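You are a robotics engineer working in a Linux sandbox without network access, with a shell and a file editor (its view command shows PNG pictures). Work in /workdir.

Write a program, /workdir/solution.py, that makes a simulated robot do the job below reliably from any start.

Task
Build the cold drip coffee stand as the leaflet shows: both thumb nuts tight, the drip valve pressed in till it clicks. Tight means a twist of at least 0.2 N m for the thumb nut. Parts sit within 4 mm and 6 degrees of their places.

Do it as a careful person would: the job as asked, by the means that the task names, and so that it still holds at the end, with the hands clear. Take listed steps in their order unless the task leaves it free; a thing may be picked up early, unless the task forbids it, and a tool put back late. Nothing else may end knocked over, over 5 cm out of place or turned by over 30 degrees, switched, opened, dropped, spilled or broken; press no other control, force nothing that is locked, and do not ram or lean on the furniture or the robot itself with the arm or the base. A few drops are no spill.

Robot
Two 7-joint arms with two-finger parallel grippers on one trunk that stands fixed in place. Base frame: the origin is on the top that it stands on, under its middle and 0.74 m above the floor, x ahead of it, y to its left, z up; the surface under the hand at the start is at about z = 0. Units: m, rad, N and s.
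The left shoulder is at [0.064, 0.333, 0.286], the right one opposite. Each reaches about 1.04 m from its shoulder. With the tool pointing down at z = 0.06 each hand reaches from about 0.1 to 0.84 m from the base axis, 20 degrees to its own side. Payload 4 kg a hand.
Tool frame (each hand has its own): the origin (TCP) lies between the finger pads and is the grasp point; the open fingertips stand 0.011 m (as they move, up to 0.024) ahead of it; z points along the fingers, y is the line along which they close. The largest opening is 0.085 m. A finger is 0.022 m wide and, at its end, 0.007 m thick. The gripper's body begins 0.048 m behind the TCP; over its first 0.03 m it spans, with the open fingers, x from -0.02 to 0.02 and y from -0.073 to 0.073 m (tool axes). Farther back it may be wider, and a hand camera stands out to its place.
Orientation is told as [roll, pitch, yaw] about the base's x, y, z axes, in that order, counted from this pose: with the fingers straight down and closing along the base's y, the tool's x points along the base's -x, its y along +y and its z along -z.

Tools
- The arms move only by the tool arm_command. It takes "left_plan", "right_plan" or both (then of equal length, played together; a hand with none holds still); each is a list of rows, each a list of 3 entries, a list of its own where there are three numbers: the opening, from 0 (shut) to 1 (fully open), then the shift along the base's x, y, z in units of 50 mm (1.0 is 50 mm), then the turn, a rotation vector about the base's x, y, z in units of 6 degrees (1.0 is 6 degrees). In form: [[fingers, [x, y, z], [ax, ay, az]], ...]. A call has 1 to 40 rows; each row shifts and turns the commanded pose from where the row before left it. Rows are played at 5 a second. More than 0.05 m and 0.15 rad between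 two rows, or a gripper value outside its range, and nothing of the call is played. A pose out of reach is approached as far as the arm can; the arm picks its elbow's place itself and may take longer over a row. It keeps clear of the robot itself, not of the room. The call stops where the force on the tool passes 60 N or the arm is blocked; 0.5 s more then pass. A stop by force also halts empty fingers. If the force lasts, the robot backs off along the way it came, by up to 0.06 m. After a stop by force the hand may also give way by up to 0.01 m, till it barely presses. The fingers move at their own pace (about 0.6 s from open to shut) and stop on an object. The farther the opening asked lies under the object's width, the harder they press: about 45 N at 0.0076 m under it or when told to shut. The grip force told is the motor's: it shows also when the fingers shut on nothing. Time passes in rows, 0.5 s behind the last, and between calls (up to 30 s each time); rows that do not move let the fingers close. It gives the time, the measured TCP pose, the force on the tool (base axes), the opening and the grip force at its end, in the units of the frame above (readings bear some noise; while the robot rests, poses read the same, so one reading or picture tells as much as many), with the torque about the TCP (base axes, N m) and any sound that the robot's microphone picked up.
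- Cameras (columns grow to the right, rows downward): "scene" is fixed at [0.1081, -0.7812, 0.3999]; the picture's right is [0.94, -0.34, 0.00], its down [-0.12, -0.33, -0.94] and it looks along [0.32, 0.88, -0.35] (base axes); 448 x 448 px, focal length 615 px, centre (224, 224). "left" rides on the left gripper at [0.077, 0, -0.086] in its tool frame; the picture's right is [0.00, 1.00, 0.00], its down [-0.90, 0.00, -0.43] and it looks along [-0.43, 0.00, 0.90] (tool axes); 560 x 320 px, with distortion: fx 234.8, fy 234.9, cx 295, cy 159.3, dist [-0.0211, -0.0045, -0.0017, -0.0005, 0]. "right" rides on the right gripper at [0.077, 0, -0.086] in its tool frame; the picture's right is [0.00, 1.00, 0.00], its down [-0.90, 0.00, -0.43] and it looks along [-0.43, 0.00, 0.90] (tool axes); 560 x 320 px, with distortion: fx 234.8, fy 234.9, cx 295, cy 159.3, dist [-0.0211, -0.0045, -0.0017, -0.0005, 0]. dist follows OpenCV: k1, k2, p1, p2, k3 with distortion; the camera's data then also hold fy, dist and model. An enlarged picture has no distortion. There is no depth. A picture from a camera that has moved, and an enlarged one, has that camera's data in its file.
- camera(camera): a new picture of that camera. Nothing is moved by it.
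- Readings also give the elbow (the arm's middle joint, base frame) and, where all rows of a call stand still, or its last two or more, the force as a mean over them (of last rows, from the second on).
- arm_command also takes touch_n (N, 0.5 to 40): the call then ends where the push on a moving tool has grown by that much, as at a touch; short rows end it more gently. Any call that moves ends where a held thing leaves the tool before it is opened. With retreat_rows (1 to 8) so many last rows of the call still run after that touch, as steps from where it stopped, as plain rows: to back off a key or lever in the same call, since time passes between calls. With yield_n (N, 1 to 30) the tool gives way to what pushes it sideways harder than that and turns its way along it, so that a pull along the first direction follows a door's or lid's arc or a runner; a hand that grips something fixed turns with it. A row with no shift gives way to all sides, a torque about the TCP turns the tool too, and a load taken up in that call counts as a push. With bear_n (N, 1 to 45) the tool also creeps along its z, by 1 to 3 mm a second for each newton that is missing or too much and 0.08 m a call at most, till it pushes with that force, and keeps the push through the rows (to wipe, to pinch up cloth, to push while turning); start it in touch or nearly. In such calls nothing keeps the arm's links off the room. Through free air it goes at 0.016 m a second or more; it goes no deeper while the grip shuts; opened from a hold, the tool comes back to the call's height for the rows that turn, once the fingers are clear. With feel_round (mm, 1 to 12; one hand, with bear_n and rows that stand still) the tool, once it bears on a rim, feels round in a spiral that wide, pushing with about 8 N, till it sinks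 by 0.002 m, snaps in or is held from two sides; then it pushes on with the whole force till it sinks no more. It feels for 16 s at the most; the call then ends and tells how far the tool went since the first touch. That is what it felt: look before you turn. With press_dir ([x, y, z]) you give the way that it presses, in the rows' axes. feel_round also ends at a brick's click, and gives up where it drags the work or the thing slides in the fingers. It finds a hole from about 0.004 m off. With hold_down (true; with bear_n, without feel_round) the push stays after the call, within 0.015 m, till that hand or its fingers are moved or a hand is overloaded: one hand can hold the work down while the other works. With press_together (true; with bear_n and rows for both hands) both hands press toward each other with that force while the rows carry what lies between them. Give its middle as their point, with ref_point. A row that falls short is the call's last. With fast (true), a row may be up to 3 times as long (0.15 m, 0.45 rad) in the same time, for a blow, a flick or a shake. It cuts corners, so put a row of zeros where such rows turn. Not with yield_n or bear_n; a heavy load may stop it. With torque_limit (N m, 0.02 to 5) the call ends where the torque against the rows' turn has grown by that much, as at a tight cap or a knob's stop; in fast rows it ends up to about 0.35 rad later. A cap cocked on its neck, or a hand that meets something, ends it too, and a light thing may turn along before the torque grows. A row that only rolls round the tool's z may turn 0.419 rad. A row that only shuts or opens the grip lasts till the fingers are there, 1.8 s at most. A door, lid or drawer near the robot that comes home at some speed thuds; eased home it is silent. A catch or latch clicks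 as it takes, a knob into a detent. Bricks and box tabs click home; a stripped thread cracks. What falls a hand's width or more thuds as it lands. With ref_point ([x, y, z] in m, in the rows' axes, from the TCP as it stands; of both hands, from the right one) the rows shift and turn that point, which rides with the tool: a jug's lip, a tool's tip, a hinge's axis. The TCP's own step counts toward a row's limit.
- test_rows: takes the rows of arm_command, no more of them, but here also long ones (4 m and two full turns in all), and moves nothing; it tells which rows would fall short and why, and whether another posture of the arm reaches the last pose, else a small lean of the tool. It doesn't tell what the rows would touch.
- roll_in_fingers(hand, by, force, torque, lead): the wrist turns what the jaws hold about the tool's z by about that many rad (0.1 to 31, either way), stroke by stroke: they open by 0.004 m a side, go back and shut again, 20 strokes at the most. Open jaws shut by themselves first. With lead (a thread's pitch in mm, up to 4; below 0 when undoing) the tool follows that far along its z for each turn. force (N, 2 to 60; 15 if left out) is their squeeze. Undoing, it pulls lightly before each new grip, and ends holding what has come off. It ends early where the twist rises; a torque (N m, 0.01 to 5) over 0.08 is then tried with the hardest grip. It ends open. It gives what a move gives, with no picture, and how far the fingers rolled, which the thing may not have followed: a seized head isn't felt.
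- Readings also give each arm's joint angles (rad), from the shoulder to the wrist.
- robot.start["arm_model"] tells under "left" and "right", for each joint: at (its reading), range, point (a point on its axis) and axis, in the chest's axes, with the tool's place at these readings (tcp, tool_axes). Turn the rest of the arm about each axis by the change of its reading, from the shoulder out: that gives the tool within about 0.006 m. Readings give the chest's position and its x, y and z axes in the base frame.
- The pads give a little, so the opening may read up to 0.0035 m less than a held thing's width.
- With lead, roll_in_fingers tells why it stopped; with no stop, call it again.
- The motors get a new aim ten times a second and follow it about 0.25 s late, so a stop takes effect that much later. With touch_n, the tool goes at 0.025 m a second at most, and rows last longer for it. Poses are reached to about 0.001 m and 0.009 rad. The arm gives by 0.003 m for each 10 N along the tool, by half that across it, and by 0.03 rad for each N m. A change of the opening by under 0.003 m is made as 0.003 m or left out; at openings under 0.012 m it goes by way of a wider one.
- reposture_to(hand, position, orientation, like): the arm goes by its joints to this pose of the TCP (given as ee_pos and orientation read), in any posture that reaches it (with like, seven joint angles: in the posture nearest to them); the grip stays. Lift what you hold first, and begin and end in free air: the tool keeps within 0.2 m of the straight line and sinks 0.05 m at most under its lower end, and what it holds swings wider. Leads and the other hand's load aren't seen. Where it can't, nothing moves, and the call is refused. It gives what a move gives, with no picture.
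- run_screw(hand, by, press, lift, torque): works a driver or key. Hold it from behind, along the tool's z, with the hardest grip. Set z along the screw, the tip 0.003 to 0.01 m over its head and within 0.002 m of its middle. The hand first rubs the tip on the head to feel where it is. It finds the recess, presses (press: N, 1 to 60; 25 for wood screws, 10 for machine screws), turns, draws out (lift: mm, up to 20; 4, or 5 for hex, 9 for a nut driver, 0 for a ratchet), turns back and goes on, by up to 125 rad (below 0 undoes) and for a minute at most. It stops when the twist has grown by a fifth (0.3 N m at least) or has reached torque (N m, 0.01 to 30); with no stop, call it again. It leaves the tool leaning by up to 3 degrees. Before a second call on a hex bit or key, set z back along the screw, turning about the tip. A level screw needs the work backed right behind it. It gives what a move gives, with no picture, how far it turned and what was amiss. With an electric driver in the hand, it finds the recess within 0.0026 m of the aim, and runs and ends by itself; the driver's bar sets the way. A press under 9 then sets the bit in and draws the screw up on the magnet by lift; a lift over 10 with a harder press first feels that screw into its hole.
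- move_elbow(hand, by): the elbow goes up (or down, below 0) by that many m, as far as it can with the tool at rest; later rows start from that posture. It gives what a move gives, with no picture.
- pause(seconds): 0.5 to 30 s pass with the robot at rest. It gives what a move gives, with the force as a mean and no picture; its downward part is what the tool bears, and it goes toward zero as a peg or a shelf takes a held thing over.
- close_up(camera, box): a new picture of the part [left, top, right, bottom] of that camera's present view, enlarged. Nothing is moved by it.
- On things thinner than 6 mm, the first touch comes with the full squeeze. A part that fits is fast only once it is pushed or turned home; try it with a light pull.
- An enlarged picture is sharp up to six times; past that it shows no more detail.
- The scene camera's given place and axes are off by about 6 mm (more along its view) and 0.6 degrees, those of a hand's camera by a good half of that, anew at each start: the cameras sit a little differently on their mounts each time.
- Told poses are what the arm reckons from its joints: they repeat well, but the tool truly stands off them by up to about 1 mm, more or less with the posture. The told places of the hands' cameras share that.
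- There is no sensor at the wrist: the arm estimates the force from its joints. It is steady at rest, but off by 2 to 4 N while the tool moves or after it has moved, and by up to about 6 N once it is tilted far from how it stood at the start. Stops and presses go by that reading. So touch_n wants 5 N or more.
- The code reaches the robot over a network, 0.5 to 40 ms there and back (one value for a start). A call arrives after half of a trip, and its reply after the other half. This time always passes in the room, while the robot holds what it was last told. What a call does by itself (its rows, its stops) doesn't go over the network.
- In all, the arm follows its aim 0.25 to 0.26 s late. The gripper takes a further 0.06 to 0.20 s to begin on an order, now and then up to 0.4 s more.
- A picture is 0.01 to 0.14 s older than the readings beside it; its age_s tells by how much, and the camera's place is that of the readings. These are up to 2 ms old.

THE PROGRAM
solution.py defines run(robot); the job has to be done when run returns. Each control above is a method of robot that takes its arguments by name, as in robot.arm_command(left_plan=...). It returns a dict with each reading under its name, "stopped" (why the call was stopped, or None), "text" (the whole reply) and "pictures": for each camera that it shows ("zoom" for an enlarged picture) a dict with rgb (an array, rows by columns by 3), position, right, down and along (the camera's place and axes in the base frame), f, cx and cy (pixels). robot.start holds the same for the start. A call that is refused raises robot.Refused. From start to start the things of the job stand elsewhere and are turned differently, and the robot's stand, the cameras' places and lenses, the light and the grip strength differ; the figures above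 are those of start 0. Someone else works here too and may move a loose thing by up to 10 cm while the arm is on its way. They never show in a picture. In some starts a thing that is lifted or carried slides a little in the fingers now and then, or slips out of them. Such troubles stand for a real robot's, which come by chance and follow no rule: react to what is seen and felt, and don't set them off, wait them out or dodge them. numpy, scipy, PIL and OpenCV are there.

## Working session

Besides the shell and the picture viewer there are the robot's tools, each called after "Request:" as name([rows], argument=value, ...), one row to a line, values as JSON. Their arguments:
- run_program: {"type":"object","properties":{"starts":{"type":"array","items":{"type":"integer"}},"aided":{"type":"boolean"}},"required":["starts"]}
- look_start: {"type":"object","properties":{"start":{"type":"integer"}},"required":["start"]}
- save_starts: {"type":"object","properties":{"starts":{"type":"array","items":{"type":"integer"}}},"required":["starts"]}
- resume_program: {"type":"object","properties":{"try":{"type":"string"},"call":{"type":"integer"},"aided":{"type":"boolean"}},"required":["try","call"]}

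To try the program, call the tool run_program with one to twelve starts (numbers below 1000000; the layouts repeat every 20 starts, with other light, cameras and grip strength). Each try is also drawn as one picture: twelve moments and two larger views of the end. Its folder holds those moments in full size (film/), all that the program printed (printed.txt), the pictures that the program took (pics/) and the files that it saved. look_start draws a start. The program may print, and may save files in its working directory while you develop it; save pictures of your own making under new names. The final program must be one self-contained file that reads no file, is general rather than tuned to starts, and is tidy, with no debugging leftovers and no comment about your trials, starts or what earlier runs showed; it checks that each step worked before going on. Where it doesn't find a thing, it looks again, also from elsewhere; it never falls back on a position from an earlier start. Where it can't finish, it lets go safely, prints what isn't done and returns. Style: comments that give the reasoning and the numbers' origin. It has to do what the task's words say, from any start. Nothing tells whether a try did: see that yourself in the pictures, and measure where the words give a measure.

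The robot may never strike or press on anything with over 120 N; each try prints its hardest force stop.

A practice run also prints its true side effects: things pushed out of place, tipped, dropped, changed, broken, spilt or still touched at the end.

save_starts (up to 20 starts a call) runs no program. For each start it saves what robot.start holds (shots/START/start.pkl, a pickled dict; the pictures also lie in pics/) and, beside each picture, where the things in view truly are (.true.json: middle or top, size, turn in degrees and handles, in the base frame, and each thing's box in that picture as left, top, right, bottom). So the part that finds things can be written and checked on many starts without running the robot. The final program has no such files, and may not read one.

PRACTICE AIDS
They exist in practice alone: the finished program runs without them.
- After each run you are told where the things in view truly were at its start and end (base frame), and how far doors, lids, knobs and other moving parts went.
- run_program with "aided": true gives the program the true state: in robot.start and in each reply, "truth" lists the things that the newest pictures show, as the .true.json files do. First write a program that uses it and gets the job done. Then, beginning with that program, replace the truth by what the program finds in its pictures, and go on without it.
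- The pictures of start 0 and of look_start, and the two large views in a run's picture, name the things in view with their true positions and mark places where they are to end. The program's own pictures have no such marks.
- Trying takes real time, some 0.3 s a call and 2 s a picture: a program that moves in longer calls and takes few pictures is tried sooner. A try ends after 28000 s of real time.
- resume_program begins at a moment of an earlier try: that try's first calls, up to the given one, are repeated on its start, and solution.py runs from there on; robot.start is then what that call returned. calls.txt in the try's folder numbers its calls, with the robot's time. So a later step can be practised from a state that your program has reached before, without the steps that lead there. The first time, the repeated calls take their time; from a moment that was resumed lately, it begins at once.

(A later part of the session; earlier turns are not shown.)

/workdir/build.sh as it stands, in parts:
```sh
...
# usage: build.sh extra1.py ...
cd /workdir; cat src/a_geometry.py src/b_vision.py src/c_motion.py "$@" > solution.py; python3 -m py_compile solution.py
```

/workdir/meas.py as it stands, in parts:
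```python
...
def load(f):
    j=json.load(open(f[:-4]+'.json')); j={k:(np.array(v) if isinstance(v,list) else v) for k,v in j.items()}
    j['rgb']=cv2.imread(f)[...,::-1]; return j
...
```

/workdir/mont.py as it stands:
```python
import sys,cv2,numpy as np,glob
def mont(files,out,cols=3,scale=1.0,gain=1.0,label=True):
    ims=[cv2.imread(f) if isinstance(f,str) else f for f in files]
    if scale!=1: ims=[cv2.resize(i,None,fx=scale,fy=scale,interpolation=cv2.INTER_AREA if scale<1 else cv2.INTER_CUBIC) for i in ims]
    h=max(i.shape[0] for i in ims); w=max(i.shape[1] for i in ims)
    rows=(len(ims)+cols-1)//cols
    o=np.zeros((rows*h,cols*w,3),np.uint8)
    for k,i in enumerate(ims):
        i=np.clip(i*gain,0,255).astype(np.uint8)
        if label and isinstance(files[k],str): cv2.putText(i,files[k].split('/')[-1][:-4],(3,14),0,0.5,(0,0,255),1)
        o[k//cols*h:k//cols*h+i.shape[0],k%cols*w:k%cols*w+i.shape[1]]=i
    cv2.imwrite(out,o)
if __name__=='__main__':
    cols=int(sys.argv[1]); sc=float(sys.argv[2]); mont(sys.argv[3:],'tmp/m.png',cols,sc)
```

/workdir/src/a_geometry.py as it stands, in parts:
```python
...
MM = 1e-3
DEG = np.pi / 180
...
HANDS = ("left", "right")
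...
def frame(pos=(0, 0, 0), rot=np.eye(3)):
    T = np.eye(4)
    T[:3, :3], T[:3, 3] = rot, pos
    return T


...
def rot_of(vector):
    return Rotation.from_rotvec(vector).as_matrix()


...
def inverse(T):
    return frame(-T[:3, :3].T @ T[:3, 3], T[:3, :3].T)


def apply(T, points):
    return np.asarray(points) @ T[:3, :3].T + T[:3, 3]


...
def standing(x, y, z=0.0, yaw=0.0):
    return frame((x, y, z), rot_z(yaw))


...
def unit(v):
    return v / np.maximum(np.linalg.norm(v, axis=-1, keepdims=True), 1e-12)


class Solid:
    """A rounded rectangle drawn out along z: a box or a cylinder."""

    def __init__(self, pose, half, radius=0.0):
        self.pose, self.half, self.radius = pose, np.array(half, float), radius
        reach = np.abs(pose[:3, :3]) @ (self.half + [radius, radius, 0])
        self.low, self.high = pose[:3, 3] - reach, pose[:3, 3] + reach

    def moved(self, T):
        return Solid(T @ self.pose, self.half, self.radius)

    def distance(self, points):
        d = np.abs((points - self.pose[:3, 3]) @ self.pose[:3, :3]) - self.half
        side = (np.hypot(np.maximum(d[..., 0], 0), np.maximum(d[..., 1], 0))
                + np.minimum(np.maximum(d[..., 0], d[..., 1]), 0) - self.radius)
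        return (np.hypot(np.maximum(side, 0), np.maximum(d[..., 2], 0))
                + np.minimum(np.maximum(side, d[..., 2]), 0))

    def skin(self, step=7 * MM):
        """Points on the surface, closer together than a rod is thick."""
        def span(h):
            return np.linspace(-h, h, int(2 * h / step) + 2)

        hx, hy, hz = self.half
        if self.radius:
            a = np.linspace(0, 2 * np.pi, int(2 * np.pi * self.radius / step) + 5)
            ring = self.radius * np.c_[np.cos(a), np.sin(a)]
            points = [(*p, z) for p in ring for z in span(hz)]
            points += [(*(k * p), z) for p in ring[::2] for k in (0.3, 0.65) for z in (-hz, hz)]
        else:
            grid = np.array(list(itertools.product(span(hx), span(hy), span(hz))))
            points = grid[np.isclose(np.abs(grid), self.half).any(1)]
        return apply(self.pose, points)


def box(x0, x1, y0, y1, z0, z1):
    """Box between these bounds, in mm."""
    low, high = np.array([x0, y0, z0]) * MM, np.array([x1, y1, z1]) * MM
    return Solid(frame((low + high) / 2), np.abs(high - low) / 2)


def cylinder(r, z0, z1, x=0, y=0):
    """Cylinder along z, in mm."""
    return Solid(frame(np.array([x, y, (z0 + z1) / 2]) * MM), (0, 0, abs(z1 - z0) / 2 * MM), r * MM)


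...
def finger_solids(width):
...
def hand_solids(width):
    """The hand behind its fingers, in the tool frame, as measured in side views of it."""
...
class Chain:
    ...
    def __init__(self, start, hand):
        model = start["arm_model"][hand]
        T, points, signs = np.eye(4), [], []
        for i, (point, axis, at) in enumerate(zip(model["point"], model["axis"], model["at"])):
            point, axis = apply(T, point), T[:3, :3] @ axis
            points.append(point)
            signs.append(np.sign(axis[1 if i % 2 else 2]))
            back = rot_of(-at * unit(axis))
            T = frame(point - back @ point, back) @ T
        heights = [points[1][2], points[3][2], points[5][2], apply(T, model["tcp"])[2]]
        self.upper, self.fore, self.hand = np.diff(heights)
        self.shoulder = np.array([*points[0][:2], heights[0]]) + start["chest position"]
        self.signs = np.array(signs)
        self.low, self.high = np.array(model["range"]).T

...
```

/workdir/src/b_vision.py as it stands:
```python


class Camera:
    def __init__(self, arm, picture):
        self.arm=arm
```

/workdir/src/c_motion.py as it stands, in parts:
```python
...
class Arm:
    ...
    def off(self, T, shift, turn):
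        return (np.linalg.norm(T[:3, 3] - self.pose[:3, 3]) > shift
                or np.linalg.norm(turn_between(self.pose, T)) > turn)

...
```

View /workdir/tmp/m.png

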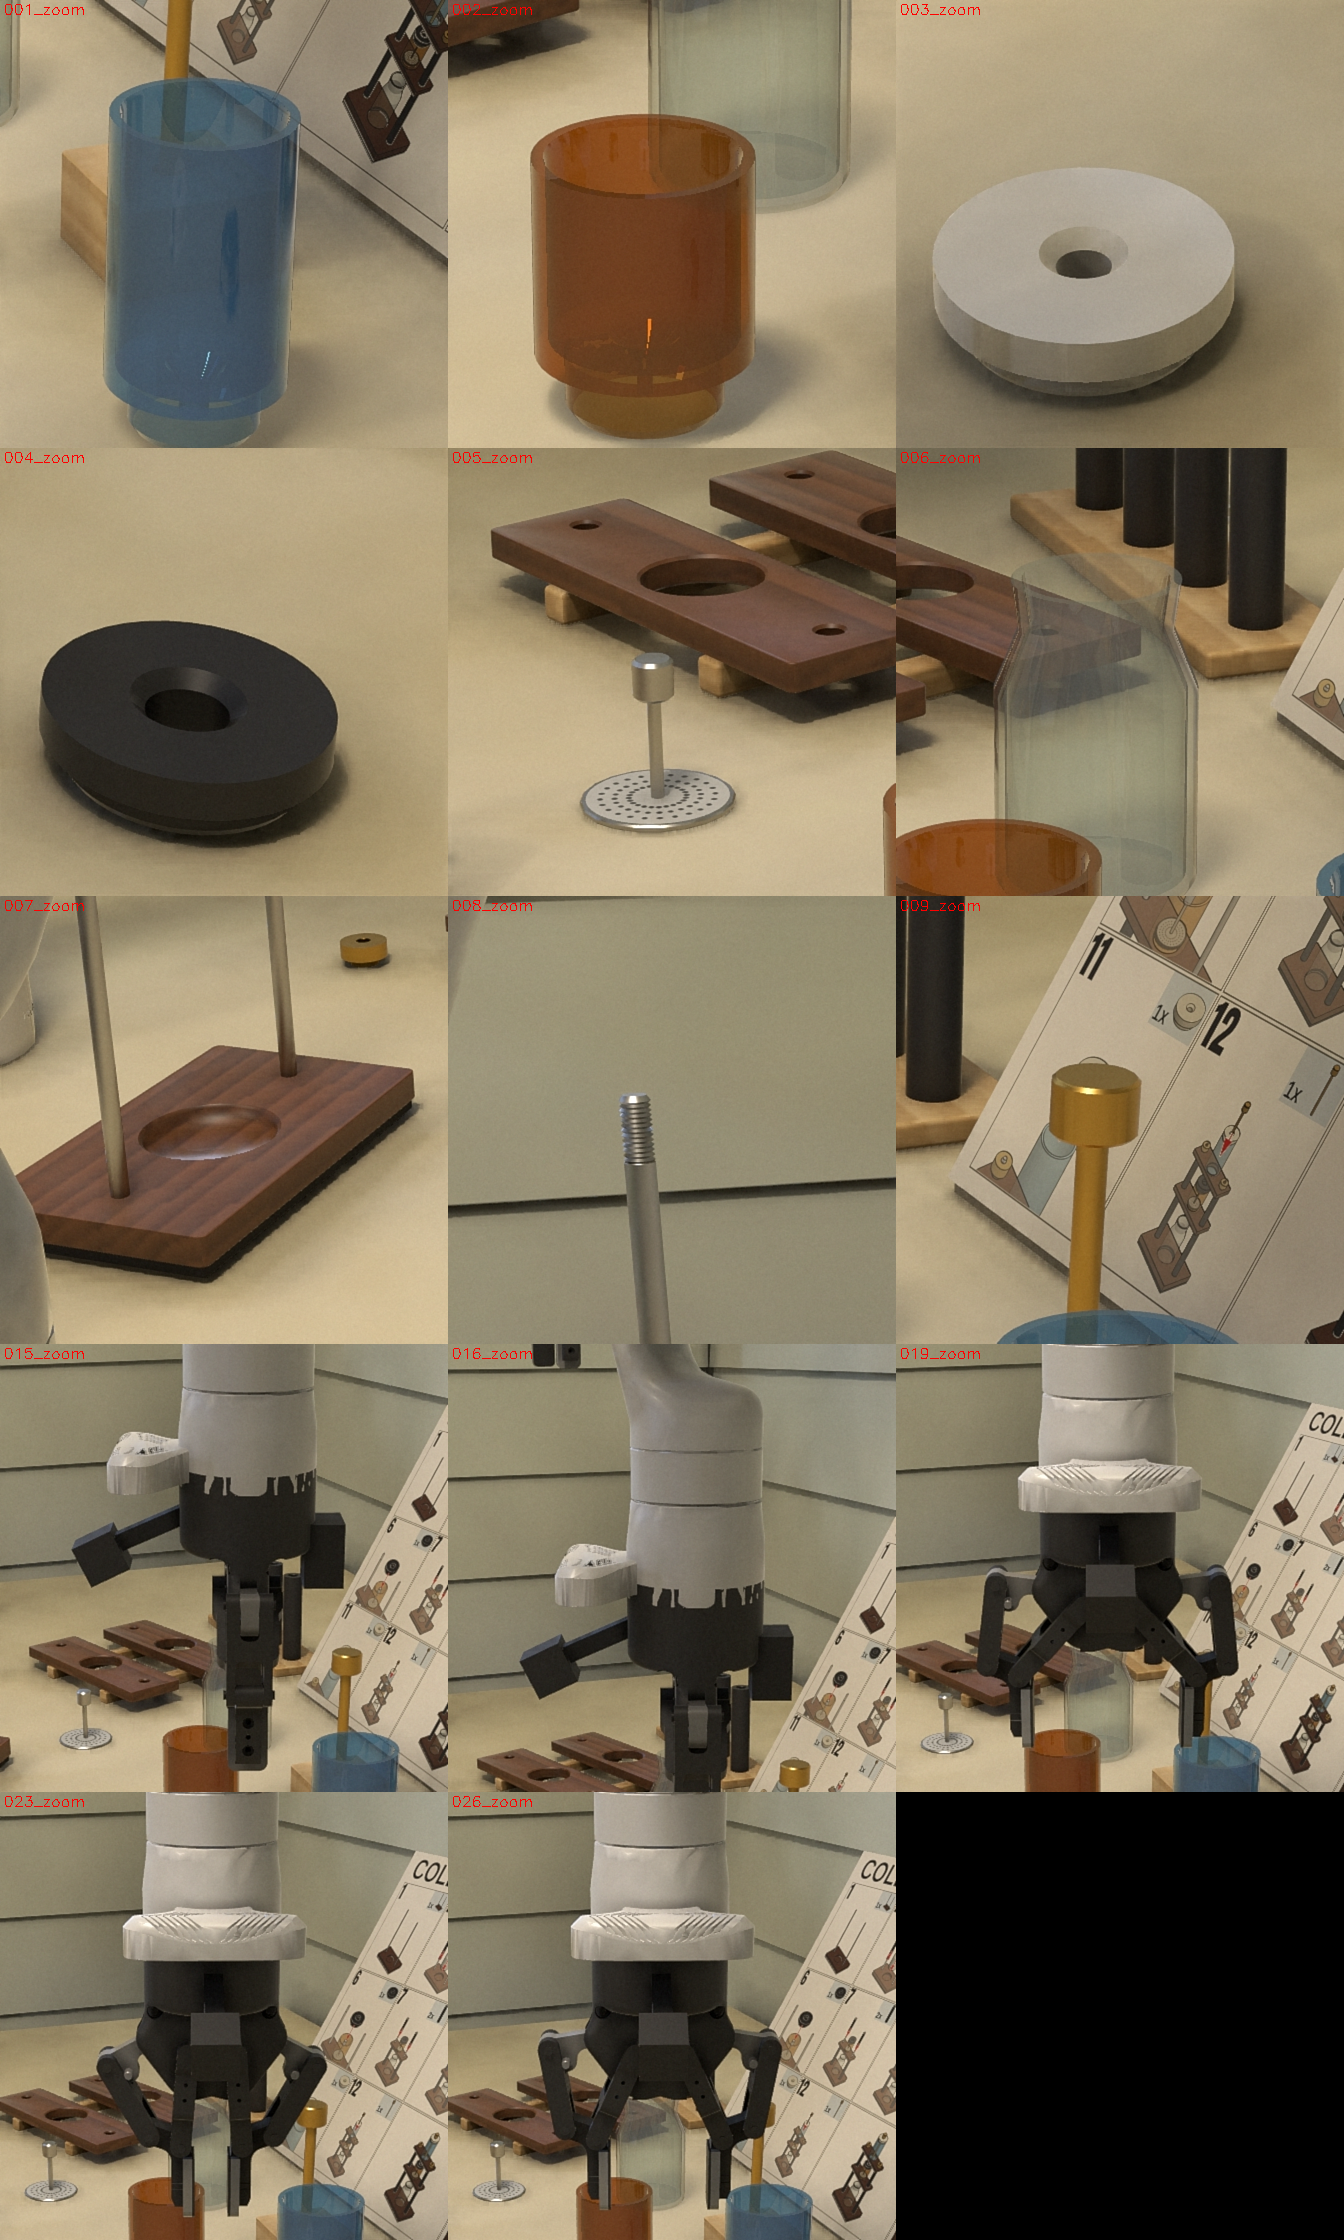

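```bash
cd /workdir && python3 - <<'E'
s=open('src/a_geometry.py').read()
old=s[s.index('class Solid:'):s.index('    def skin(')]
new='''class Solid:
    """A box, or with a radius a cylinder, round the z axis; it may be bored along that axis."""

    def __init__(self, pose, half, radius=0.0, bore=0.0):
        self.pose, self.half, self.radius, self.bore = pose, np.array(half, float), radius, bore
        reach = np.abs(pose[:3, :3]) @ (self.half + [radius, radius, 0])
        self.low, self.high = pose[:3, 3] - reach, pose[:3, 3] + reach

    def moved(self, T):
        return Solid(T @ self.pose, self.half, self.radius, self.bore)

    def distance(self, points):
        p = (points - self.pose[:3, 3]) @ self.pose[:3, :3]
        d = np.abs(p) - self.half
        side = (np.hypot(np.maximum(d[..., 0], 0), np.maximum(d[..., 1], 0))
                + np.minimum(np.maximum(d[..., 0], d[..., 1]), 0) - self.radius)
        if self.bore:
            side = np.maximum(side, self.bore - np.hypot(p[..., 0], p[..., 1]))
        return (np.hypot(np.maximum(side, 0), np.maximum(d[..., 2], 0))
                + np.minimum(np.maximum(side, d[..., 2]), 0))

    def hides(self, eye, points, grow=0.0):
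        """Which of the points lie behind this solid, made larger by `grow`, as seen from the eye."""
        o = (eye - self.pose[:3, 3]) @ self.pose[:3, :3]
        d = (points - eye) @ self.pose[:3, :3] + 1e-12

        def within(r):
            a, b = (d[:, :2] ** 2).sum(1), d[:, :2] @ o[:2]
            root = np.sqrt(np.maximum(b * b - a * (o[:2] @ o[:2] - r * r), 0))
            return (-b - root) / a, (-b + root) / a

        half = self.half + self.radius * np.array([1, 1, 0]) + grow
        ends = np.sort([(-half - o) / d, (half - o) / d], axis=0)
        enters, leaves = np.maximum(ends[0].max(1), 0), np.minimum(ends[1].min(1), 1)
        if self.radius:
            first, last = within(self.radius + grow)
            enters, leaves = np.maximum(enters, first), np.minimum(leaves, last)
        hidden = leaves > enters
        if self.bore > max(grow, 0):
            first, last = within(self.bore - grow)
            hidden &= (first > enters) | (last < leaves)
        return hidden

'''
s=s.replace(old,new)
s=s.replace('''def box(x0, x1, y0, y1, z0, z1):''','''def box(x0, x1, y0, y1, z0, z1, bore=0):''')
s=s.replace('''return Solid(frame((low + high) / 2), np.abs(high - low) / 2)''','''return Solid(frame((low + high) / 2), np.abs(high - low) / 2, bore=bore * MM)''')
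s=s.replace('''def cylinder(r, z0, z1, x=0, y=0):
    """Cylinder along z, in mm."""
    return Solid(frame(np.array([x, y, (z0 + z1) / 2]) * MM), (0, 0, abs(z1 - z0) / 2 * MM), r * MM)''','''def cylinder(r, z0, z1, x=0, y=0, bore=0):
    """Cylinder along z, in mm."""
    middle = np.array([x, y, (z0 + z1) / 2]) * MM
    return Solid(frame(middle), (0, 0, abs(z1 - z0) / 2 * MM), r * MM, bore * MM)''')
open('src/a_geometry.py','w').write(s)
E
git init -q . 2>/dev/null; mv src/c_motion.py src/d_motion.py; rm src/b_vision.py
cat > src/b_parts.py <<'E'


# ----------------------------------------------------------------------------
# The kit. Sizes are in mm, measured in enlarged pictures; z = 0 is a part's underside.
# ----------------------------------------------------------------------------

def ring(r, z, x=0):
    """An edge: rows of point and direction."""
    a = np.linspace(0, 2 * np.pi, int(np.clip(3 * r, 16, 64)), endpoint=False)
    c, s, o = np.cos(a), np.sin(a), np.zeros_like(a)
    return np.c_[(x + r * c) * MM, r * s * MM, o + z * MM, -s, c, o]


def line(a, b, step=3.0):
    a, b = np.array(a, float), np.array(b, float)
    count = int(np.clip(np.linalg.norm(b - a) / step, 3, 40))
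    points = np.linspace(a, b, 2 * count + 1)[1::2] * MM
    return np.c_[points, np.tile(unit(b - a), (count, 1))]


def rectangle(x, y, z, corner=3):
    """Four edges, without the rounded corners."""
    return np.vstack([line((corner - x, s * y, z), (x - corner, s * y, z)) for s in (1, -1)]
                     + [line((s * x, corner - y, z), (s * x, y - corner, z)) for s in (1, -1)])


class Kind:
    """A shape: solids to keep clear of, and sharp edges and round walls to find in pictures.

    A wall is (radius, z, radius, z, x of its axis); what shows of it is its outline.
    """

    def __init__(self, name, solids, edges, walls=()):
        self.name, self.solids, self.edges, self.walls = name, solids, edges, walls
        self.height = max(s.high[2] for s in solids)
        self.skin = np.vstack([s.skin() for s in solids])
        self.radius = np.hypot(*self.skin[:, :2].T).max()

    def contour(self, eye):
        """All edges as they would show from this eye (in the shape's own frame)."""
        edges = list(self.edges)
        for r0, z0, r1, z1, x in self.walls:
            east, north, height = eye / MM - [x, 0, 0]
            r = r0 + (r1 - r0) * (height - z0) / (z1 - z0)
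            if abs(r) < 0.8 * np.hypot(east, north):
                for side in (1, -1):
                    a = np.arctan2(north, east) + side * np.arccos(r / np.hypot(east, north))
                    c, s = np.cos(a), np.sin(a)
                    edges.append(line((x + r0 * c, r0 * s, z0), (x + r1 * c, r1 * s, z1)))
        return edges


ROD_X, ROD_TOP = 70, 264
PLATE_TOP, RECESS_FLOOR = 18, 14

BASE = Kind("base",
            [box(-95, 95, -55, 55, 4, PLATE_TOP), box(-92, 92, -52, 52, 0, 4)]
            + [cylinder(4, PLATE_TOP, ROD_TOP, x) for x in (ROD_X, -ROD_X)],
            [rectangle(95, 55, PLATE_TOP), rectangle(95, 55, 4), ring(31.5, PLATE_TOP)],
            [(4, PLATE_TOP, 4, 246, x) for x in (ROD_X, -ROD_X)]
            + [(3.8, 247, 3.8, 263, x) for x in (ROD_X, -ROD_X)])


def sleeve(name, length):
    return Kind(name, [cylinder(9.5, 0, length)], [ring(9.5, 0), ring(9.5, length)],
                [(9.5, 0, 9.5, length, 0)])


def beaker(name, height):
    return Kind(name, [cylinder(19.5, 0, 13.5), cylinder(27.5, 13.5, 17), cylinder(27.5, 17, height, bore=24)],
                [ring(19.5, 0), ring(27.5, 13.5), ring(27.5, height), ring(24, height)],
                [(19.5, 0, 19.5, 13.5, 0), (27.5, 13.5, 27.5, height, 0)])


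def lid(name, hole):
    return Kind(name, [cylinder(21, 0, 7), cylinder(27.5, 7, 15)],
                [ring(27.5, 7), ring(27.5, 15), ring(hole + 3, 15)], [(27.5, 7, 27.5, 15, 0)])


LONG, SHORT = sleeve("long sleeve", 120), sleeve("short sleeve", 85)
CUP, TANK = beaker("grounds cup", 68), beaker("water tank", 101)
CUP_LID, TANK_LID = lid("cup lid", 8), lid("tank lid", 5)
SHELF = Kind("shelf", [box(-88, 88, -28, 28, 0, 10, bore=21)],
             [rectangle(88, 28, 10), rectangle(88, 28, 0), ring(21.5, 10),
              ring(5.5, 10, ROD_X), ring(5.5, 10, -ROD_X)])
JUG = Kind("jug", [cylinder(29, 0, 57), cylinder(24, 57, 68), cylinder(20.5, 68, 88), cylinder(24, 88, 92, bore=21)],
           [ring(29, 0), ring(29, 57), ring(24, 92)],
           [(29, 0, 29, 57, 0), (29, 57, 20.5, 77, 0), (20.5, 77, 24, 92, 0)])
FILTER = Kind("filter", [cylinder(23, 0, 2), cylinder(2, 2, 33), cylinder(6, 33, 45)],
              [ring(23, 1), ring(6, 33), ring(6, 44.5)], [(2, 2, 2, 33, 0), (6, 33, 6, 44.5, 0)])
NUT = Kind("thumb nut", [cylinder(9, 0, 4), cylinder(13.5, 4, 14)],
           [ring(13.5, 4), ring(13.5, 14), ring(4.5, 14)], [(13.5, 4, 13.5, 14, 0)])
VALVE = Kind("drip valve", [cylinder(4, 0, 108), cylinder(11, 108, 122)],
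             [ring(11, 108), ring(11, 121.5)], [(4, 10, 4, 108, 0), (11, 108, 11, 121.5, 0)])


class Thing:
    def __init__(self, kind, pose):
        self.kind, self.pose = kind, pose

    def solids(self):
        return [s.moved(self.pose) for s in self.kind.solids]

    def skin(self):
        return apply(self.pose, self.kind.skin)


def solids_of(things):
    return [s for thing in things for s in thing.solids()]
E
cat > src/c_vision.py <<'E'


# ----------------------------------------------------------------------------
# Pictures, and fitting known shapes to their edges
# ----------------------------------------------------------------------------

def motion(twist, pivot):
    """The motion that turns by twist[3:] about the pivot and shifts by twist[:3]."""
    R = rot_of(twist[3:])
    return frame(pivot - R @ pivot + twist[:3], R)


def solve(residuals, spread, rounds=4):
    """Least squares that gives outliers little say, for unknowns expected within `spread` of 0.

    Returns the unknowns and their standard errors.
    """
    p, unit_steps = np.zeros(len(spread)), np.eye(len(spread))
    for _ in range(rounds):
        r = residuals(p * spread)
        J = np.column_stack([(residuals((p + 1e-3 * e) * spread) - r) / 1e-3 for e in unit_steps])
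        weight = 1 / (1 + (r / max(1.0, 1.5 * np.median(np.abs(r)))) ** 2)
        inverse_normal = np.linalg.inv(J.T @ (J * weight[:, None]) + unit_steps)
        p -= inverse_normal @ (J.T @ (weight * r) + p)
    return p * spread, np.sqrt(np.diag(inverse_normal)) * spread


def sample(image, uv):
    """The image's values between its pixels."""
    flat = uv.reshape(-1, 2).astype(np.float32)
    rows = np.resize(flat, (-(-len(flat) // 1024), 1024, 2))
    out = cv2.remap(image, rows, None, cv2.INTER_LINEAR, borderMode=cv2.BORDER_REPLICATE)
    return out.reshape(-1, *image.shape[2:])[:len(flat)].reshape(*uv.shape[:-1], *image.shape[2:])


class View:
    """One undistorted picture, with the camera's pose and the hand that stands in its way."""

    DIRECTIONS = 12

    def __init__(self, picture, pose, tool, width):
        self.rgb = picture["rgb"].astype(np.float32)
        self.f, self.centre = picture["f"], np.array([picture["cx"], picture["cy"]])
        self.size = np.array(self.rgb.shape[1::-1])
        self.pose, self.tool = pose, tool
        front = finger_solids(width) + [s for s in hand_solids(width) if s.high[2] > -0.07]
        self.hand = [s.moved(tool) for s in front]
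        self.smooth = cv2.GaussianBlur(self.rgb, (0, 0), 1.0)
        self.slopes = [cv2.Sobel(self.smooth, -1, *axis, scale=1 / 8) for axis in ((1, 0), (0, 1))]
        # Contrast counts against the brightness around, but not against black, which is all grain.
        self.light = cv2.GaussianBlur(self.rgb.mean(2), (0, 0), 3.0) + 30

    def project(self, points, pose=None):
        pose = self.pose if pose is None else pose
        p = (points - pose[:3, 3]) @ pose[:3, :3]
        return p[..., :2] / np.maximum(p[..., 2:], 1e-3) * self.f + self.centre

    def scale(self, points):
        """Pixels per metre at these points."""
        return self.f / np.maximum((points - self.pose[:3, 3]) @ self.pose[:3, 2], 0.02)

    def shows(self, points, screens=(), own=()):
        """Which points are in the picture, and not behind the hand, other things or their own."""
        uv = self.project(points)
        seen = ((uv > 4) & (uv < self.size - 5)).all(1)
        for solids, grow in ((own, -0.3 * MM), (self.hand, 3 * MM), (screens, 1 * MM)):
            for solid in solids:
                seen[seen] = ~solid.hides(self.pose[:3, 3], points[seen], grow)
        return seen

    def contour(self, things, screens=()):
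        """Points on the things' visible edges, and the edges' normals in the picture."""
        edges = []
        for thing in things:
            rows = np.vstack(thing.kind.contour(apply(inverse(thing.pose), self.pose[:3, 3])))
            edges.append(np.c_[apply(thing.pose, rows[:, :3]), rows[:, 3:] @ thing.pose[:3, :3].T])
        edges = np.vstack(edges)
        edges = edges[self.shows(edges[:, :3], screens, solids_of(things))]
        points = edges[:, :3]
        along = (self.project(points + 1e-4 * edges[:, 3:]) - self.project(points)) / 1e-4
        # An edge that runs along the line of sight has no direction in the picture.
        good = np.linalg.norm(along, axis=1) > 0.15 * self.scale(points)
        return points[good], unit(along[good])[:, ::-1] * [1, -1]

    @staticmethod
    def contrast(east, south, normal):
        """Colour slope across an edge, less a part of that along it."""
        c, s = normal[..., :1], normal[..., 1:]
        return (np.linalg.norm(east * c + south * s, axis=-1)
                - 0.6 * np.linalg.norm(south * c - east * s, axis=-1))

    def edge_maps(self, spread):
        """Per direction, how clear (0 to 1) the best edge within `spread` pixels is."""
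        maps, size = [], 2 * int(round(spread)) + 1
        for a in np.arange(self.DIRECTIONS) * np.pi / self.DIRECTIONS:
            slope = self.contrast(*self.slopes, np.array([np.cos(a), np.sin(a)], np.float32))
            clear = clearness(slope / self.light)
            maps.append(cv2.dilate(clear, cv2.getStructuringElement(cv2.MORPH_ELLIPSE, (size, size))))
        return np.array(maps)

    def edges_near(self, points, normals, within):
        """For each point the best edge along its normal: where it is, and how clear (0 to 1)."""
        uv = self.project(points)
        reach = np.maximum(within * self.scale(points), 1.2)[:, None]
        steps = np.linspace(-1.6, 1.6, 25)
        at = uv[:, None] + (reach * steps)[..., None] * normals[:, None]
        slope = self.contrast(*(sample(s, at) for s in self.slopes), normals[:, None])
        slope /= sample(self.light, uv)[:, None]
        before, here, after = slope[:, :-2], slope[:, 1:-1], slope[:, 2:]
        worth = np.where((here >= before) & (here > after), here, 0) * np.exp(-0.5 * steps[1:-1] ** 2)
        pick = np.arange(len(uv)), worth.argmax(1)
        bend = np.minimum(before[pick] - 2 * here[pick] + after[pick], -1e-9)
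        exact = np.clip((before[pick] - after[pick]) / (2 * bend), -0.5, 0.5)
        offset = (steps[1:-1][pick[1]] + exact * (steps[1] - steps[0]))[:, None] * reach
        return uv + offset * normals, clearness(worth[pick])


def clearness(slope):
    """Grain makes slopes of up to 0.008 a pixel; a tenth of contrast makes 0.04."""
    slope = np.maximum(slope - 0.006, 0)
    return slope / (slope + 0.02)


class Match:
    """Edges of things, paired with the edges that a view shows near them."""

    def __init__(self, view, things, screens, within):
        self.view = view
        self.points, self.normals = view.contour(things, screens)
        self.found, self.clear = np.zeros((0, 2)), np.zeros(0)
        if len(self.points):
            self.found, self.clear = view.edges_near(self.points, self.normals, within)
        # An edge is good to 0.4 pixel, and a shape to 0.2 mm.
        self.weight = self.clear / np.hypot(0.4, 0.2 * MM * view.scale(self.points))

    def residuals(self, moved=np.eye(4), camera=None):
        uv = self.view.project(apply(moved, self.points), camera)
        return ((uv - self.found) * self.normals).sum(1) * self.weight


def search(views, things, screens, twists, pivot, count):
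    """The best few motions on a grid of -1 to 1 times each twist."""
    contours = [(view, *view.contour(things, screens)) for view in views]
    contours = [(view, points[::len(points) // 150 + 1], normals[::len(points) // 150 + 1])
                for view, points, normals in contours if len(points)]
    if not contours:
        return []
    points = np.vstack([c[1] for c in contours])
    travel = np.array([np.linalg.norm(apply(motion(t, pivot), points) - points, axis=1).mean()
                       for t in twists])
    step = max(1.0 * MM, (np.prod(2 * travel) / 3000) ** (1 / len(twists)))
    axes = [np.linspace(-1, 1, 2 * n + 1) if n else [0] for n in np.round(travel / step).astype(int)]
    grid = np.array(list(itertools.product(*axes))) @ twists
    turns = Rotation.from_rotvec(grid[:, 3:]).as_matrix()
    score = 0
    for view, points, normals in contours:
        maps = view.edge_maps(0.5 * step * view.scale(points).mean())
        moved = (points - pivot) @ turns.transpose(0, 2, 1) + pivot + grid[:, None, :3]
        u, v = np.clip(np.round(view.project(moved)), 0, view.size - 1).astype(int).transpose(2, 0, 1)
        direction = np.round(np.arctan2(normals[:, 1], normals[:, 0]) * len(maps) / np.pi).astype(int)
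        score = score + maps[direction % len(maps), v, u].sum(1)
    score = score.reshape([len(a) for a in axes])
    peaks = np.flatnonzero(score == ndimage.maximum_filter(score, 3))
    return [motion(grid[k], pivot) for k in peaks[np.argsort(-score.flat[peaks])][:count]]


class Fit:
    """A motion of things, how clearly the pictures bear it out (0 to 1), and on how many points."""

    def __init__(self, moved=np.eye(4), support=0.0, points=0, errors=None):
        self.moved, self.support, self.points, self.errors = moved, support, points, errors


def refine(views, things, screens, twists, pivot, moved=np.eye(4), windows=(1.5, 1.0, 0.6)):
    done, errors = np.zeros(len(twists)), None
    for within in (*windows, None):
        placed = [Thing(t.kind, moved @ t.pose) for t in things]
        matches = [Match(view, placed, screens, (within or 0.5) * MM) for view in views]
        clear = np.concatenate([m.clear for m in matches])
        if len(clear) < 10:
            return Fit()
        if within:
            centre = apply(moved, pivot)
            p, errors = solve(lambda p: np.concatenate(
                [m.residuals(motion(p @ twists, centre)) for m in matches]), np.ones(len(twists)), 3)
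            moved = motion(p @ twists, centre) @ moved
    return Fit(moved, clear.mean(), len(clear), errors)


def fit(views, things, screens, twists, pivot, count=3):
    """The motion, within the twists, that lays the things' edges best on those of the pictures."""
    twists = np.array(twists, float)
    fits = [refine(views, things, screens, twists, pivot, moved)
            for moved in search(views, things, screens, twists, pivot, count)]
    return max(fits, key=lambda f: f.support * np.sqrt(f.points), default=Fit())


def on_table(shift, turn=0.0):
    """The ways in which a standing thing can be off."""
    twists = np.diag([shift, shift, 0, 0, 0, turn])
    return twists[twists.any(1)]


def camera_frame(picture):
    axes = np.column_stack([picture[key] for key in ("right", "down", "along")])
    return frame(picture["position"], Rotation.from_matrix(axes).as_matrix())
E
cat > dv.py <<'E'
import glob,pickle,sys,time
exec(''.join(open(f'/workdir/src/{n}.py').read() for n in ('a_geometry','b_parts','c_vision')))
from mont import mont
np.set_printoptions(precision=3,suppress=True,linewidth=160)
KN={'stand base':BASE,'long sleeve':LONG,'short sleeve':SHORT,'stand shelf':SHELF,'coffee jug':JUG,'grounds cup':CUP,'water tank':TANK,'steel filter':FILTER,'cup lid':CUP_LID,'tank lid':TANK_LID,'thumb nut':NUT,'drip valve':VALVE}
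def truth_things(tr):
    return [Thing(KN[t['name']],standing(*t['centre'][:2],t['foot_top_z'][0],t['yaw']*DEG)) for t in tr if t['name'] in KN]
def load_run(s): return pickle.load(open(sorted(glob.glob(f'/workdir/runs/01?_start{s}/data.pkl')+glob.glob(f'/workdir/runs/009_start{s}/data.pkl'))[-1],'rb'))
def draw(view,things,screens=(),k=2,crop=True,within=1.0,gain=1.0):
    im=cv2.resize(np.clip(view.rgb[...,::-1]*gain,0,255).astype(np.uint8),None,fx=k,fy=k,interpolation=cv2.INTER_CUBIC)
    m=Match(view,things,screens,within*MM)
    uv=view.project(m.points)
    for p,q,c in zip(uv,m.found,m.clear):
        cv2.circle(im,tuple(np.round(((p+0.5)*k-0.5)*16).astype(int)),12,(0,int(255*min(1,c*1.5)),int(255*(1-c))),-1,cv2.LINE_AA,4)
    if crop and len(uv):
        a=np.maximum(((uv.min(0)-12)*k).astype(int),0); b=((uv.max(0)+12)*k).astype(int)
        im=im[a[1]:b[1],a[0]:b[0]]
    return np.ascontiguousarray(im)
E
cat > tmp/t_cal.py <<'E'
exec(open('/workdir/dv.py').read())
def views_of(d,hand,tags):
    xs=[x for x in d['data'] if x['hand']==hand]
    mounts=[inverse(x['pose'])@camera_frame(x['pic']) for x in xs]
    M=frame([0.077,0,-0.086],Rotation.from_matrix([m[:3,:3] for m in mounts]).mean().as_matrix())
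    out=[]
    for x in xs:
        if x['tag'] in tags:
            tool=frame(x['pose'][:3,3],camera_frame(x['pic'])[:3,:3]@M[:3,:3].T)
            out.append(View(x['pic'],tool@M,tool,0.085))
    return out,M
def calibrate(views,base,screens):
    # each view first by itself
    ms=[]
    for v in views:
        f=fit([v],[base],screens,np.vstack([on_table(8*MM,2*DEG),[0,0,5*MM,0,0,0]]),base.pose[:3,3])
        ms.append(Match(v,[Thing(base.kind,f.moved@base.pose)],screens,0.8*MM))
        ms[-1].points=apply(inverse(f.moved),ms[-1].points)
    n=len(views); c=base.pose[:3,3]
    def res(p):
        E=motion(p[:6],np.zeros(3)); B=motion(np.array([p[6],p[7],0,0,0,p[8]]),c)
        return np.concatenate([m.residuals(motion(np.r_[p[9+3*i:12+3*i],0,0,0],c)@B,m.view.pose@E) for i,m in enumerate(ms)])
    p,err=solve(res,np.r_[[3*MM]*3,[0.35*DEG]*3,10*MM,10*MM,3*DEG,[0.15*MM]*(3*n)],8)
    return p,err,ms,res(p)
if __name__=='__main__':
  ims=[]
  for s in range(24,40):
    d=load_run(s); th=truth_things(d['truth']); base=th[0]
    for hand in HANDS:
        t=time.time()
        vs,M=views_of(d,hand,('cal',))
        p,err,ms,r=calibrate(vs,base,solids_of(th[1:]))
        print(s,hand,len(vs),'mount',p[:3]/MM,p[3:6]/MM,'base',p[6:8]/MM,(p[8]/DEG).round(2),'err',err[:6]/MM,'res',np.median(abs(r)).round(2),'nuis',(abs(p[9:]).max()/MM).round(2),round(time.time()-t,1))
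        if s in(24,29) :
            v=vs[0]; v.pose=v.pose@motion(p[:6],np.zeros(3))
            ims.append(draw(v,[Thing(BASE,motion(np.array([p[6],p[7],0,0,0,p[8]]),base.pose[:3,3])@base.pose)],k=3))
  mont(ims,'tmp/m.png',2)
E
python3 tmp/t_cal.py
```

```text
24 left 3 mount [-1.337 -0.117  2.705] [-2.62  -0.147  1.189] base [-0.161  0.793] 0.0 err [0.28  0.145 0.184 0.27  1.442 5.868] res 0.77 nuis 0.08 0.9
24 right 4 mount [1.996 1.698 8.078] [-2.679 -1.257 -1.065] base [0.006 0.252] 0.41 err [0.234 0.134 0.156 0.263 1.434 5.842] res 0.67 nuis 0.12 1.0
25 left 4 mount [ 1.602 -3.171 -2.479] [-2.324  0.768  0.88 ] base [-0.549  0.018] 0.56 err [0.292 0.137 0.156 0.264 1.45  5.859] res 0.58 nuis 0.16 1.2
25 right 4 mount [4.467 1.447 0.745] [ 4.541 -0.294 -0.805] base [-0.035 -0.221] 0.37 err [0.262 0.145 0.154 0.276 1.415 5.837] res 0.55 nuis 0.2 1.2
26 left 4 mount [1.185 1.838 0.324] [-5.244 -1.132 -0.965] base [-0.821  0.302] -0.33 err [0.242 0.137 0.157 0.266 1.422 5.856] res 0.6 nuis 0.18 1.0
26 right 4 mount [0.35  0.793 2.263] [-2.658  5.481  0.883] base [-0.627  0.086] -0.06 err [0.255 0.136 0.156 0.263 1.437 5.872] res 0.57 nuis 0.24 0.9
27 left 4 mount [-0.825 -3.44  -5.228] [-6.787  2.664  0.455] base [ 0.136 -0.128] -0.16 err [0.298 0.153 0.177 0.307 1.462 5.871] res 0.65 nuis 0.23 0.9
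27 right 2 mount [ 6.394 -3.189  3.562] [-3.713  0.605 -0.957] base [-0.178 -0.088] -0.18 err [0.33  0.229 0.254 0.367 1.457 5.884] res 0.6 nuis 0.03 0.5
28 left 4 mount [ 2.653 -2.278  4.245] [-0.203 -1.446 -1.035] base [ 0.593 -0.996] -0.57 err [0.263 0.133 0.155 0.249 1.407 5.838] res 0.54 nuis 0.11 0.9
28 right 4 mount [ 0.421 -0.437  5.403] [ 3.196 -1.41   0.275] base [-0.188 -2.204] -0.54 err [0.26  0.143 0.15  0.28  1.432 5.866] res 0.55 nuis 0.21 0.9
29 left 4 mount [-0.663  0.595  5.634] [ 2.144 -1.033  0.148] base [1.42  1.478] 0.42 err [0.251 0.148 0.165 0.287 1.428 5.859] res 0.63 nuis 0.12 0.9
29 right 3 mount [0.442 1.413 8.928] [ 0.12  -3.842 -0.88 ] base [0.695 0.623] 0.41 err [0.287 0.143 0.176 0.264 1.456 5.873] res 0.54 nuis 0.11 0.7
30 left 4 mount [ 0.109  0.226 -4.182] [-5.225  6.619  1.42 ] base [ 0.722 -0.213] 0.14 err [0.311 0.159 0.174 0.314 1.486 5.875] res 0.47 nuis 0.12 0.9
30 right 3 mount [1.697 3.845 1.063] [-2.214  2.728  0.406] base [ 0.817 -0.041] -0.44 err [0.262 0.141 0.19  0.246 1.452 5.882] res 0.53 nuis 0.05 0.7
31 left 3 mount [ 0.416 -3.445  8.743] [-1.78  -0.179 -0.061] base [ 0.88  -0.444] 0.04 err [0.275 0.182 0.18  0.352 1.442 5.866] res 0.52 nuis 0.07 0.7
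31 right 4 mount [-1.139 -0.094  2.086] [-2.383  4.144  1.311] base [ 1.434 -0.745] 0.36 err [0.291 0.143 0.156 0.279 1.474 5.866] res 0.54 nuis 0.15 0.9
32 left 4 mount [-0.023 -1.572  2.638] [-1.989 -0.163 -0.107] base [ 0.34  -1.181] -0.5 err [0.267 0.143 0.185 0.279 1.434 5.867] res 0.68 nuis 0.2 0.8
32 right 4 mount [1.745 0.428 3.562] [-3.833  2.181  1.213] base [-0.384 -0.172] -0.64 err [0.247 0.138 0.177 0.27  1.418 5.852] res 0.64 nuis 0.15 1.0
33 left 4 mount [-3.346 -0.618  4.286] [-2.452 -2.36  -0.048] base [1.639 0.008] -0.07 err [0.274 0.145 0.174 0.283 1.451 5.874] res 0.74 nuis 0.25 1.0
33 right 4 mount [ 3.737 -1.539 -3.815] [1.736 4.046 0.73 ] base [-0.605 -0.423] -0.25 err [0.293 0.163 0.194 0.32  1.451 5.875] res 0.69 nuis 0.17 1.0
34 left 4 mount [-3.377 -0.634 10.661] [-4.905 -2.595 -0.577] base [-0.356 -0.866] -0.18 err [0.247 0.149 0.174 0.298 1.436 5.849] res 0.69 nuis 0.59 1.0
34 right 4 mount [-0.741 -1.401 -0.851] [-5.592 -4.975 -2.603] base [-0.235  0.662] 0.15 err [0.273 0.146 0.179 0.285 1.446 5.847] res 0.63 nuis 0.21 1.0
35 left 4 mount [-2.016 -1.541 -3.357] [ 5.356 -1.405 -0.227] base [ 0.39  -0.519] 0.34 err [0.34  0.165 0.162 0.329 1.485 5.877] res 0.56 nuis 0.16 0.9
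35 right 4 mount [-2.193  0.374 -0.017] [-2.313 -1.962 -0.065] base [ 0.285 -0.47 ] -0.06 err [0.26  0.142 0.158 0.276 1.442 5.866] res 0.63 nuis 0.21 1.0
36 left 4 mount [-0.308 -2.935  0.042] [1.838 1.765 0.202] base [0.423 0.934] 0.68 err [0.304 0.145 0.169 0.277 1.471 5.874] res 0.59 nuis 0.18 1.0
36 right 4 mount [ 0.299 -4.041  1.138] [2.441 1.662 0.37 ] base [0.598 0.285] 0.15 err [0.302 0.137 0.164 0.257 1.451 5.876] res 0.52 nuis 0.17 1.0
37 left 3 mount [ 0.058 -0.064  5.194] [-1.479  4.536  1.171] base [-0.209  0.368] -0.08 err [0.28  0.146 0.191 0.274 1.461 5.871] res 0.7 nuis 0.08 0.7
37 right 4 mount [ 1.726 -1.721  0.365] [-0.734  3.833  1.877] base [0.165 0.451] -0.44 err [0.275 0.137 0.174 0.263 1.439 5.871] res 0.53 nuis 0.4 0.9
38 left 4 mount [ 2.175 -1.438  0.98 ] [-0.122  3.245  0.551] base [0.084 1.285] -0.19 err [0.265 0.141 0.177 0.266 1.418 5.857] res 0.55 nuis 0.21 1.0
38 right 4 mount [ 0.508  0.093 -1.101] [4.352 3.14  0.734] base [0.158 0.978] -0.32 err [0.281 0.164 0.177 0.327 1.422 5.848] res 0.53 nuis 0.16 0.9
39 left 4 mount [-0.821 -1.792  2.359] [ 2.902 -2.84  -0.421] base [0.091 0.443] 0.24 err [0.273 0.144 0.181 0.275 1.423 5.86 ] res 0.57 nuis 0.16 1.0
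39 right 2 mount [-5.407  0.307 -1.537] [-0.021  1.05   1.211] base [-0.432  0.625] 0.78 err [0.327 0.236 0.246 0.4   1.452 5.886] res 0.57 nuis 0.02 0.4
```

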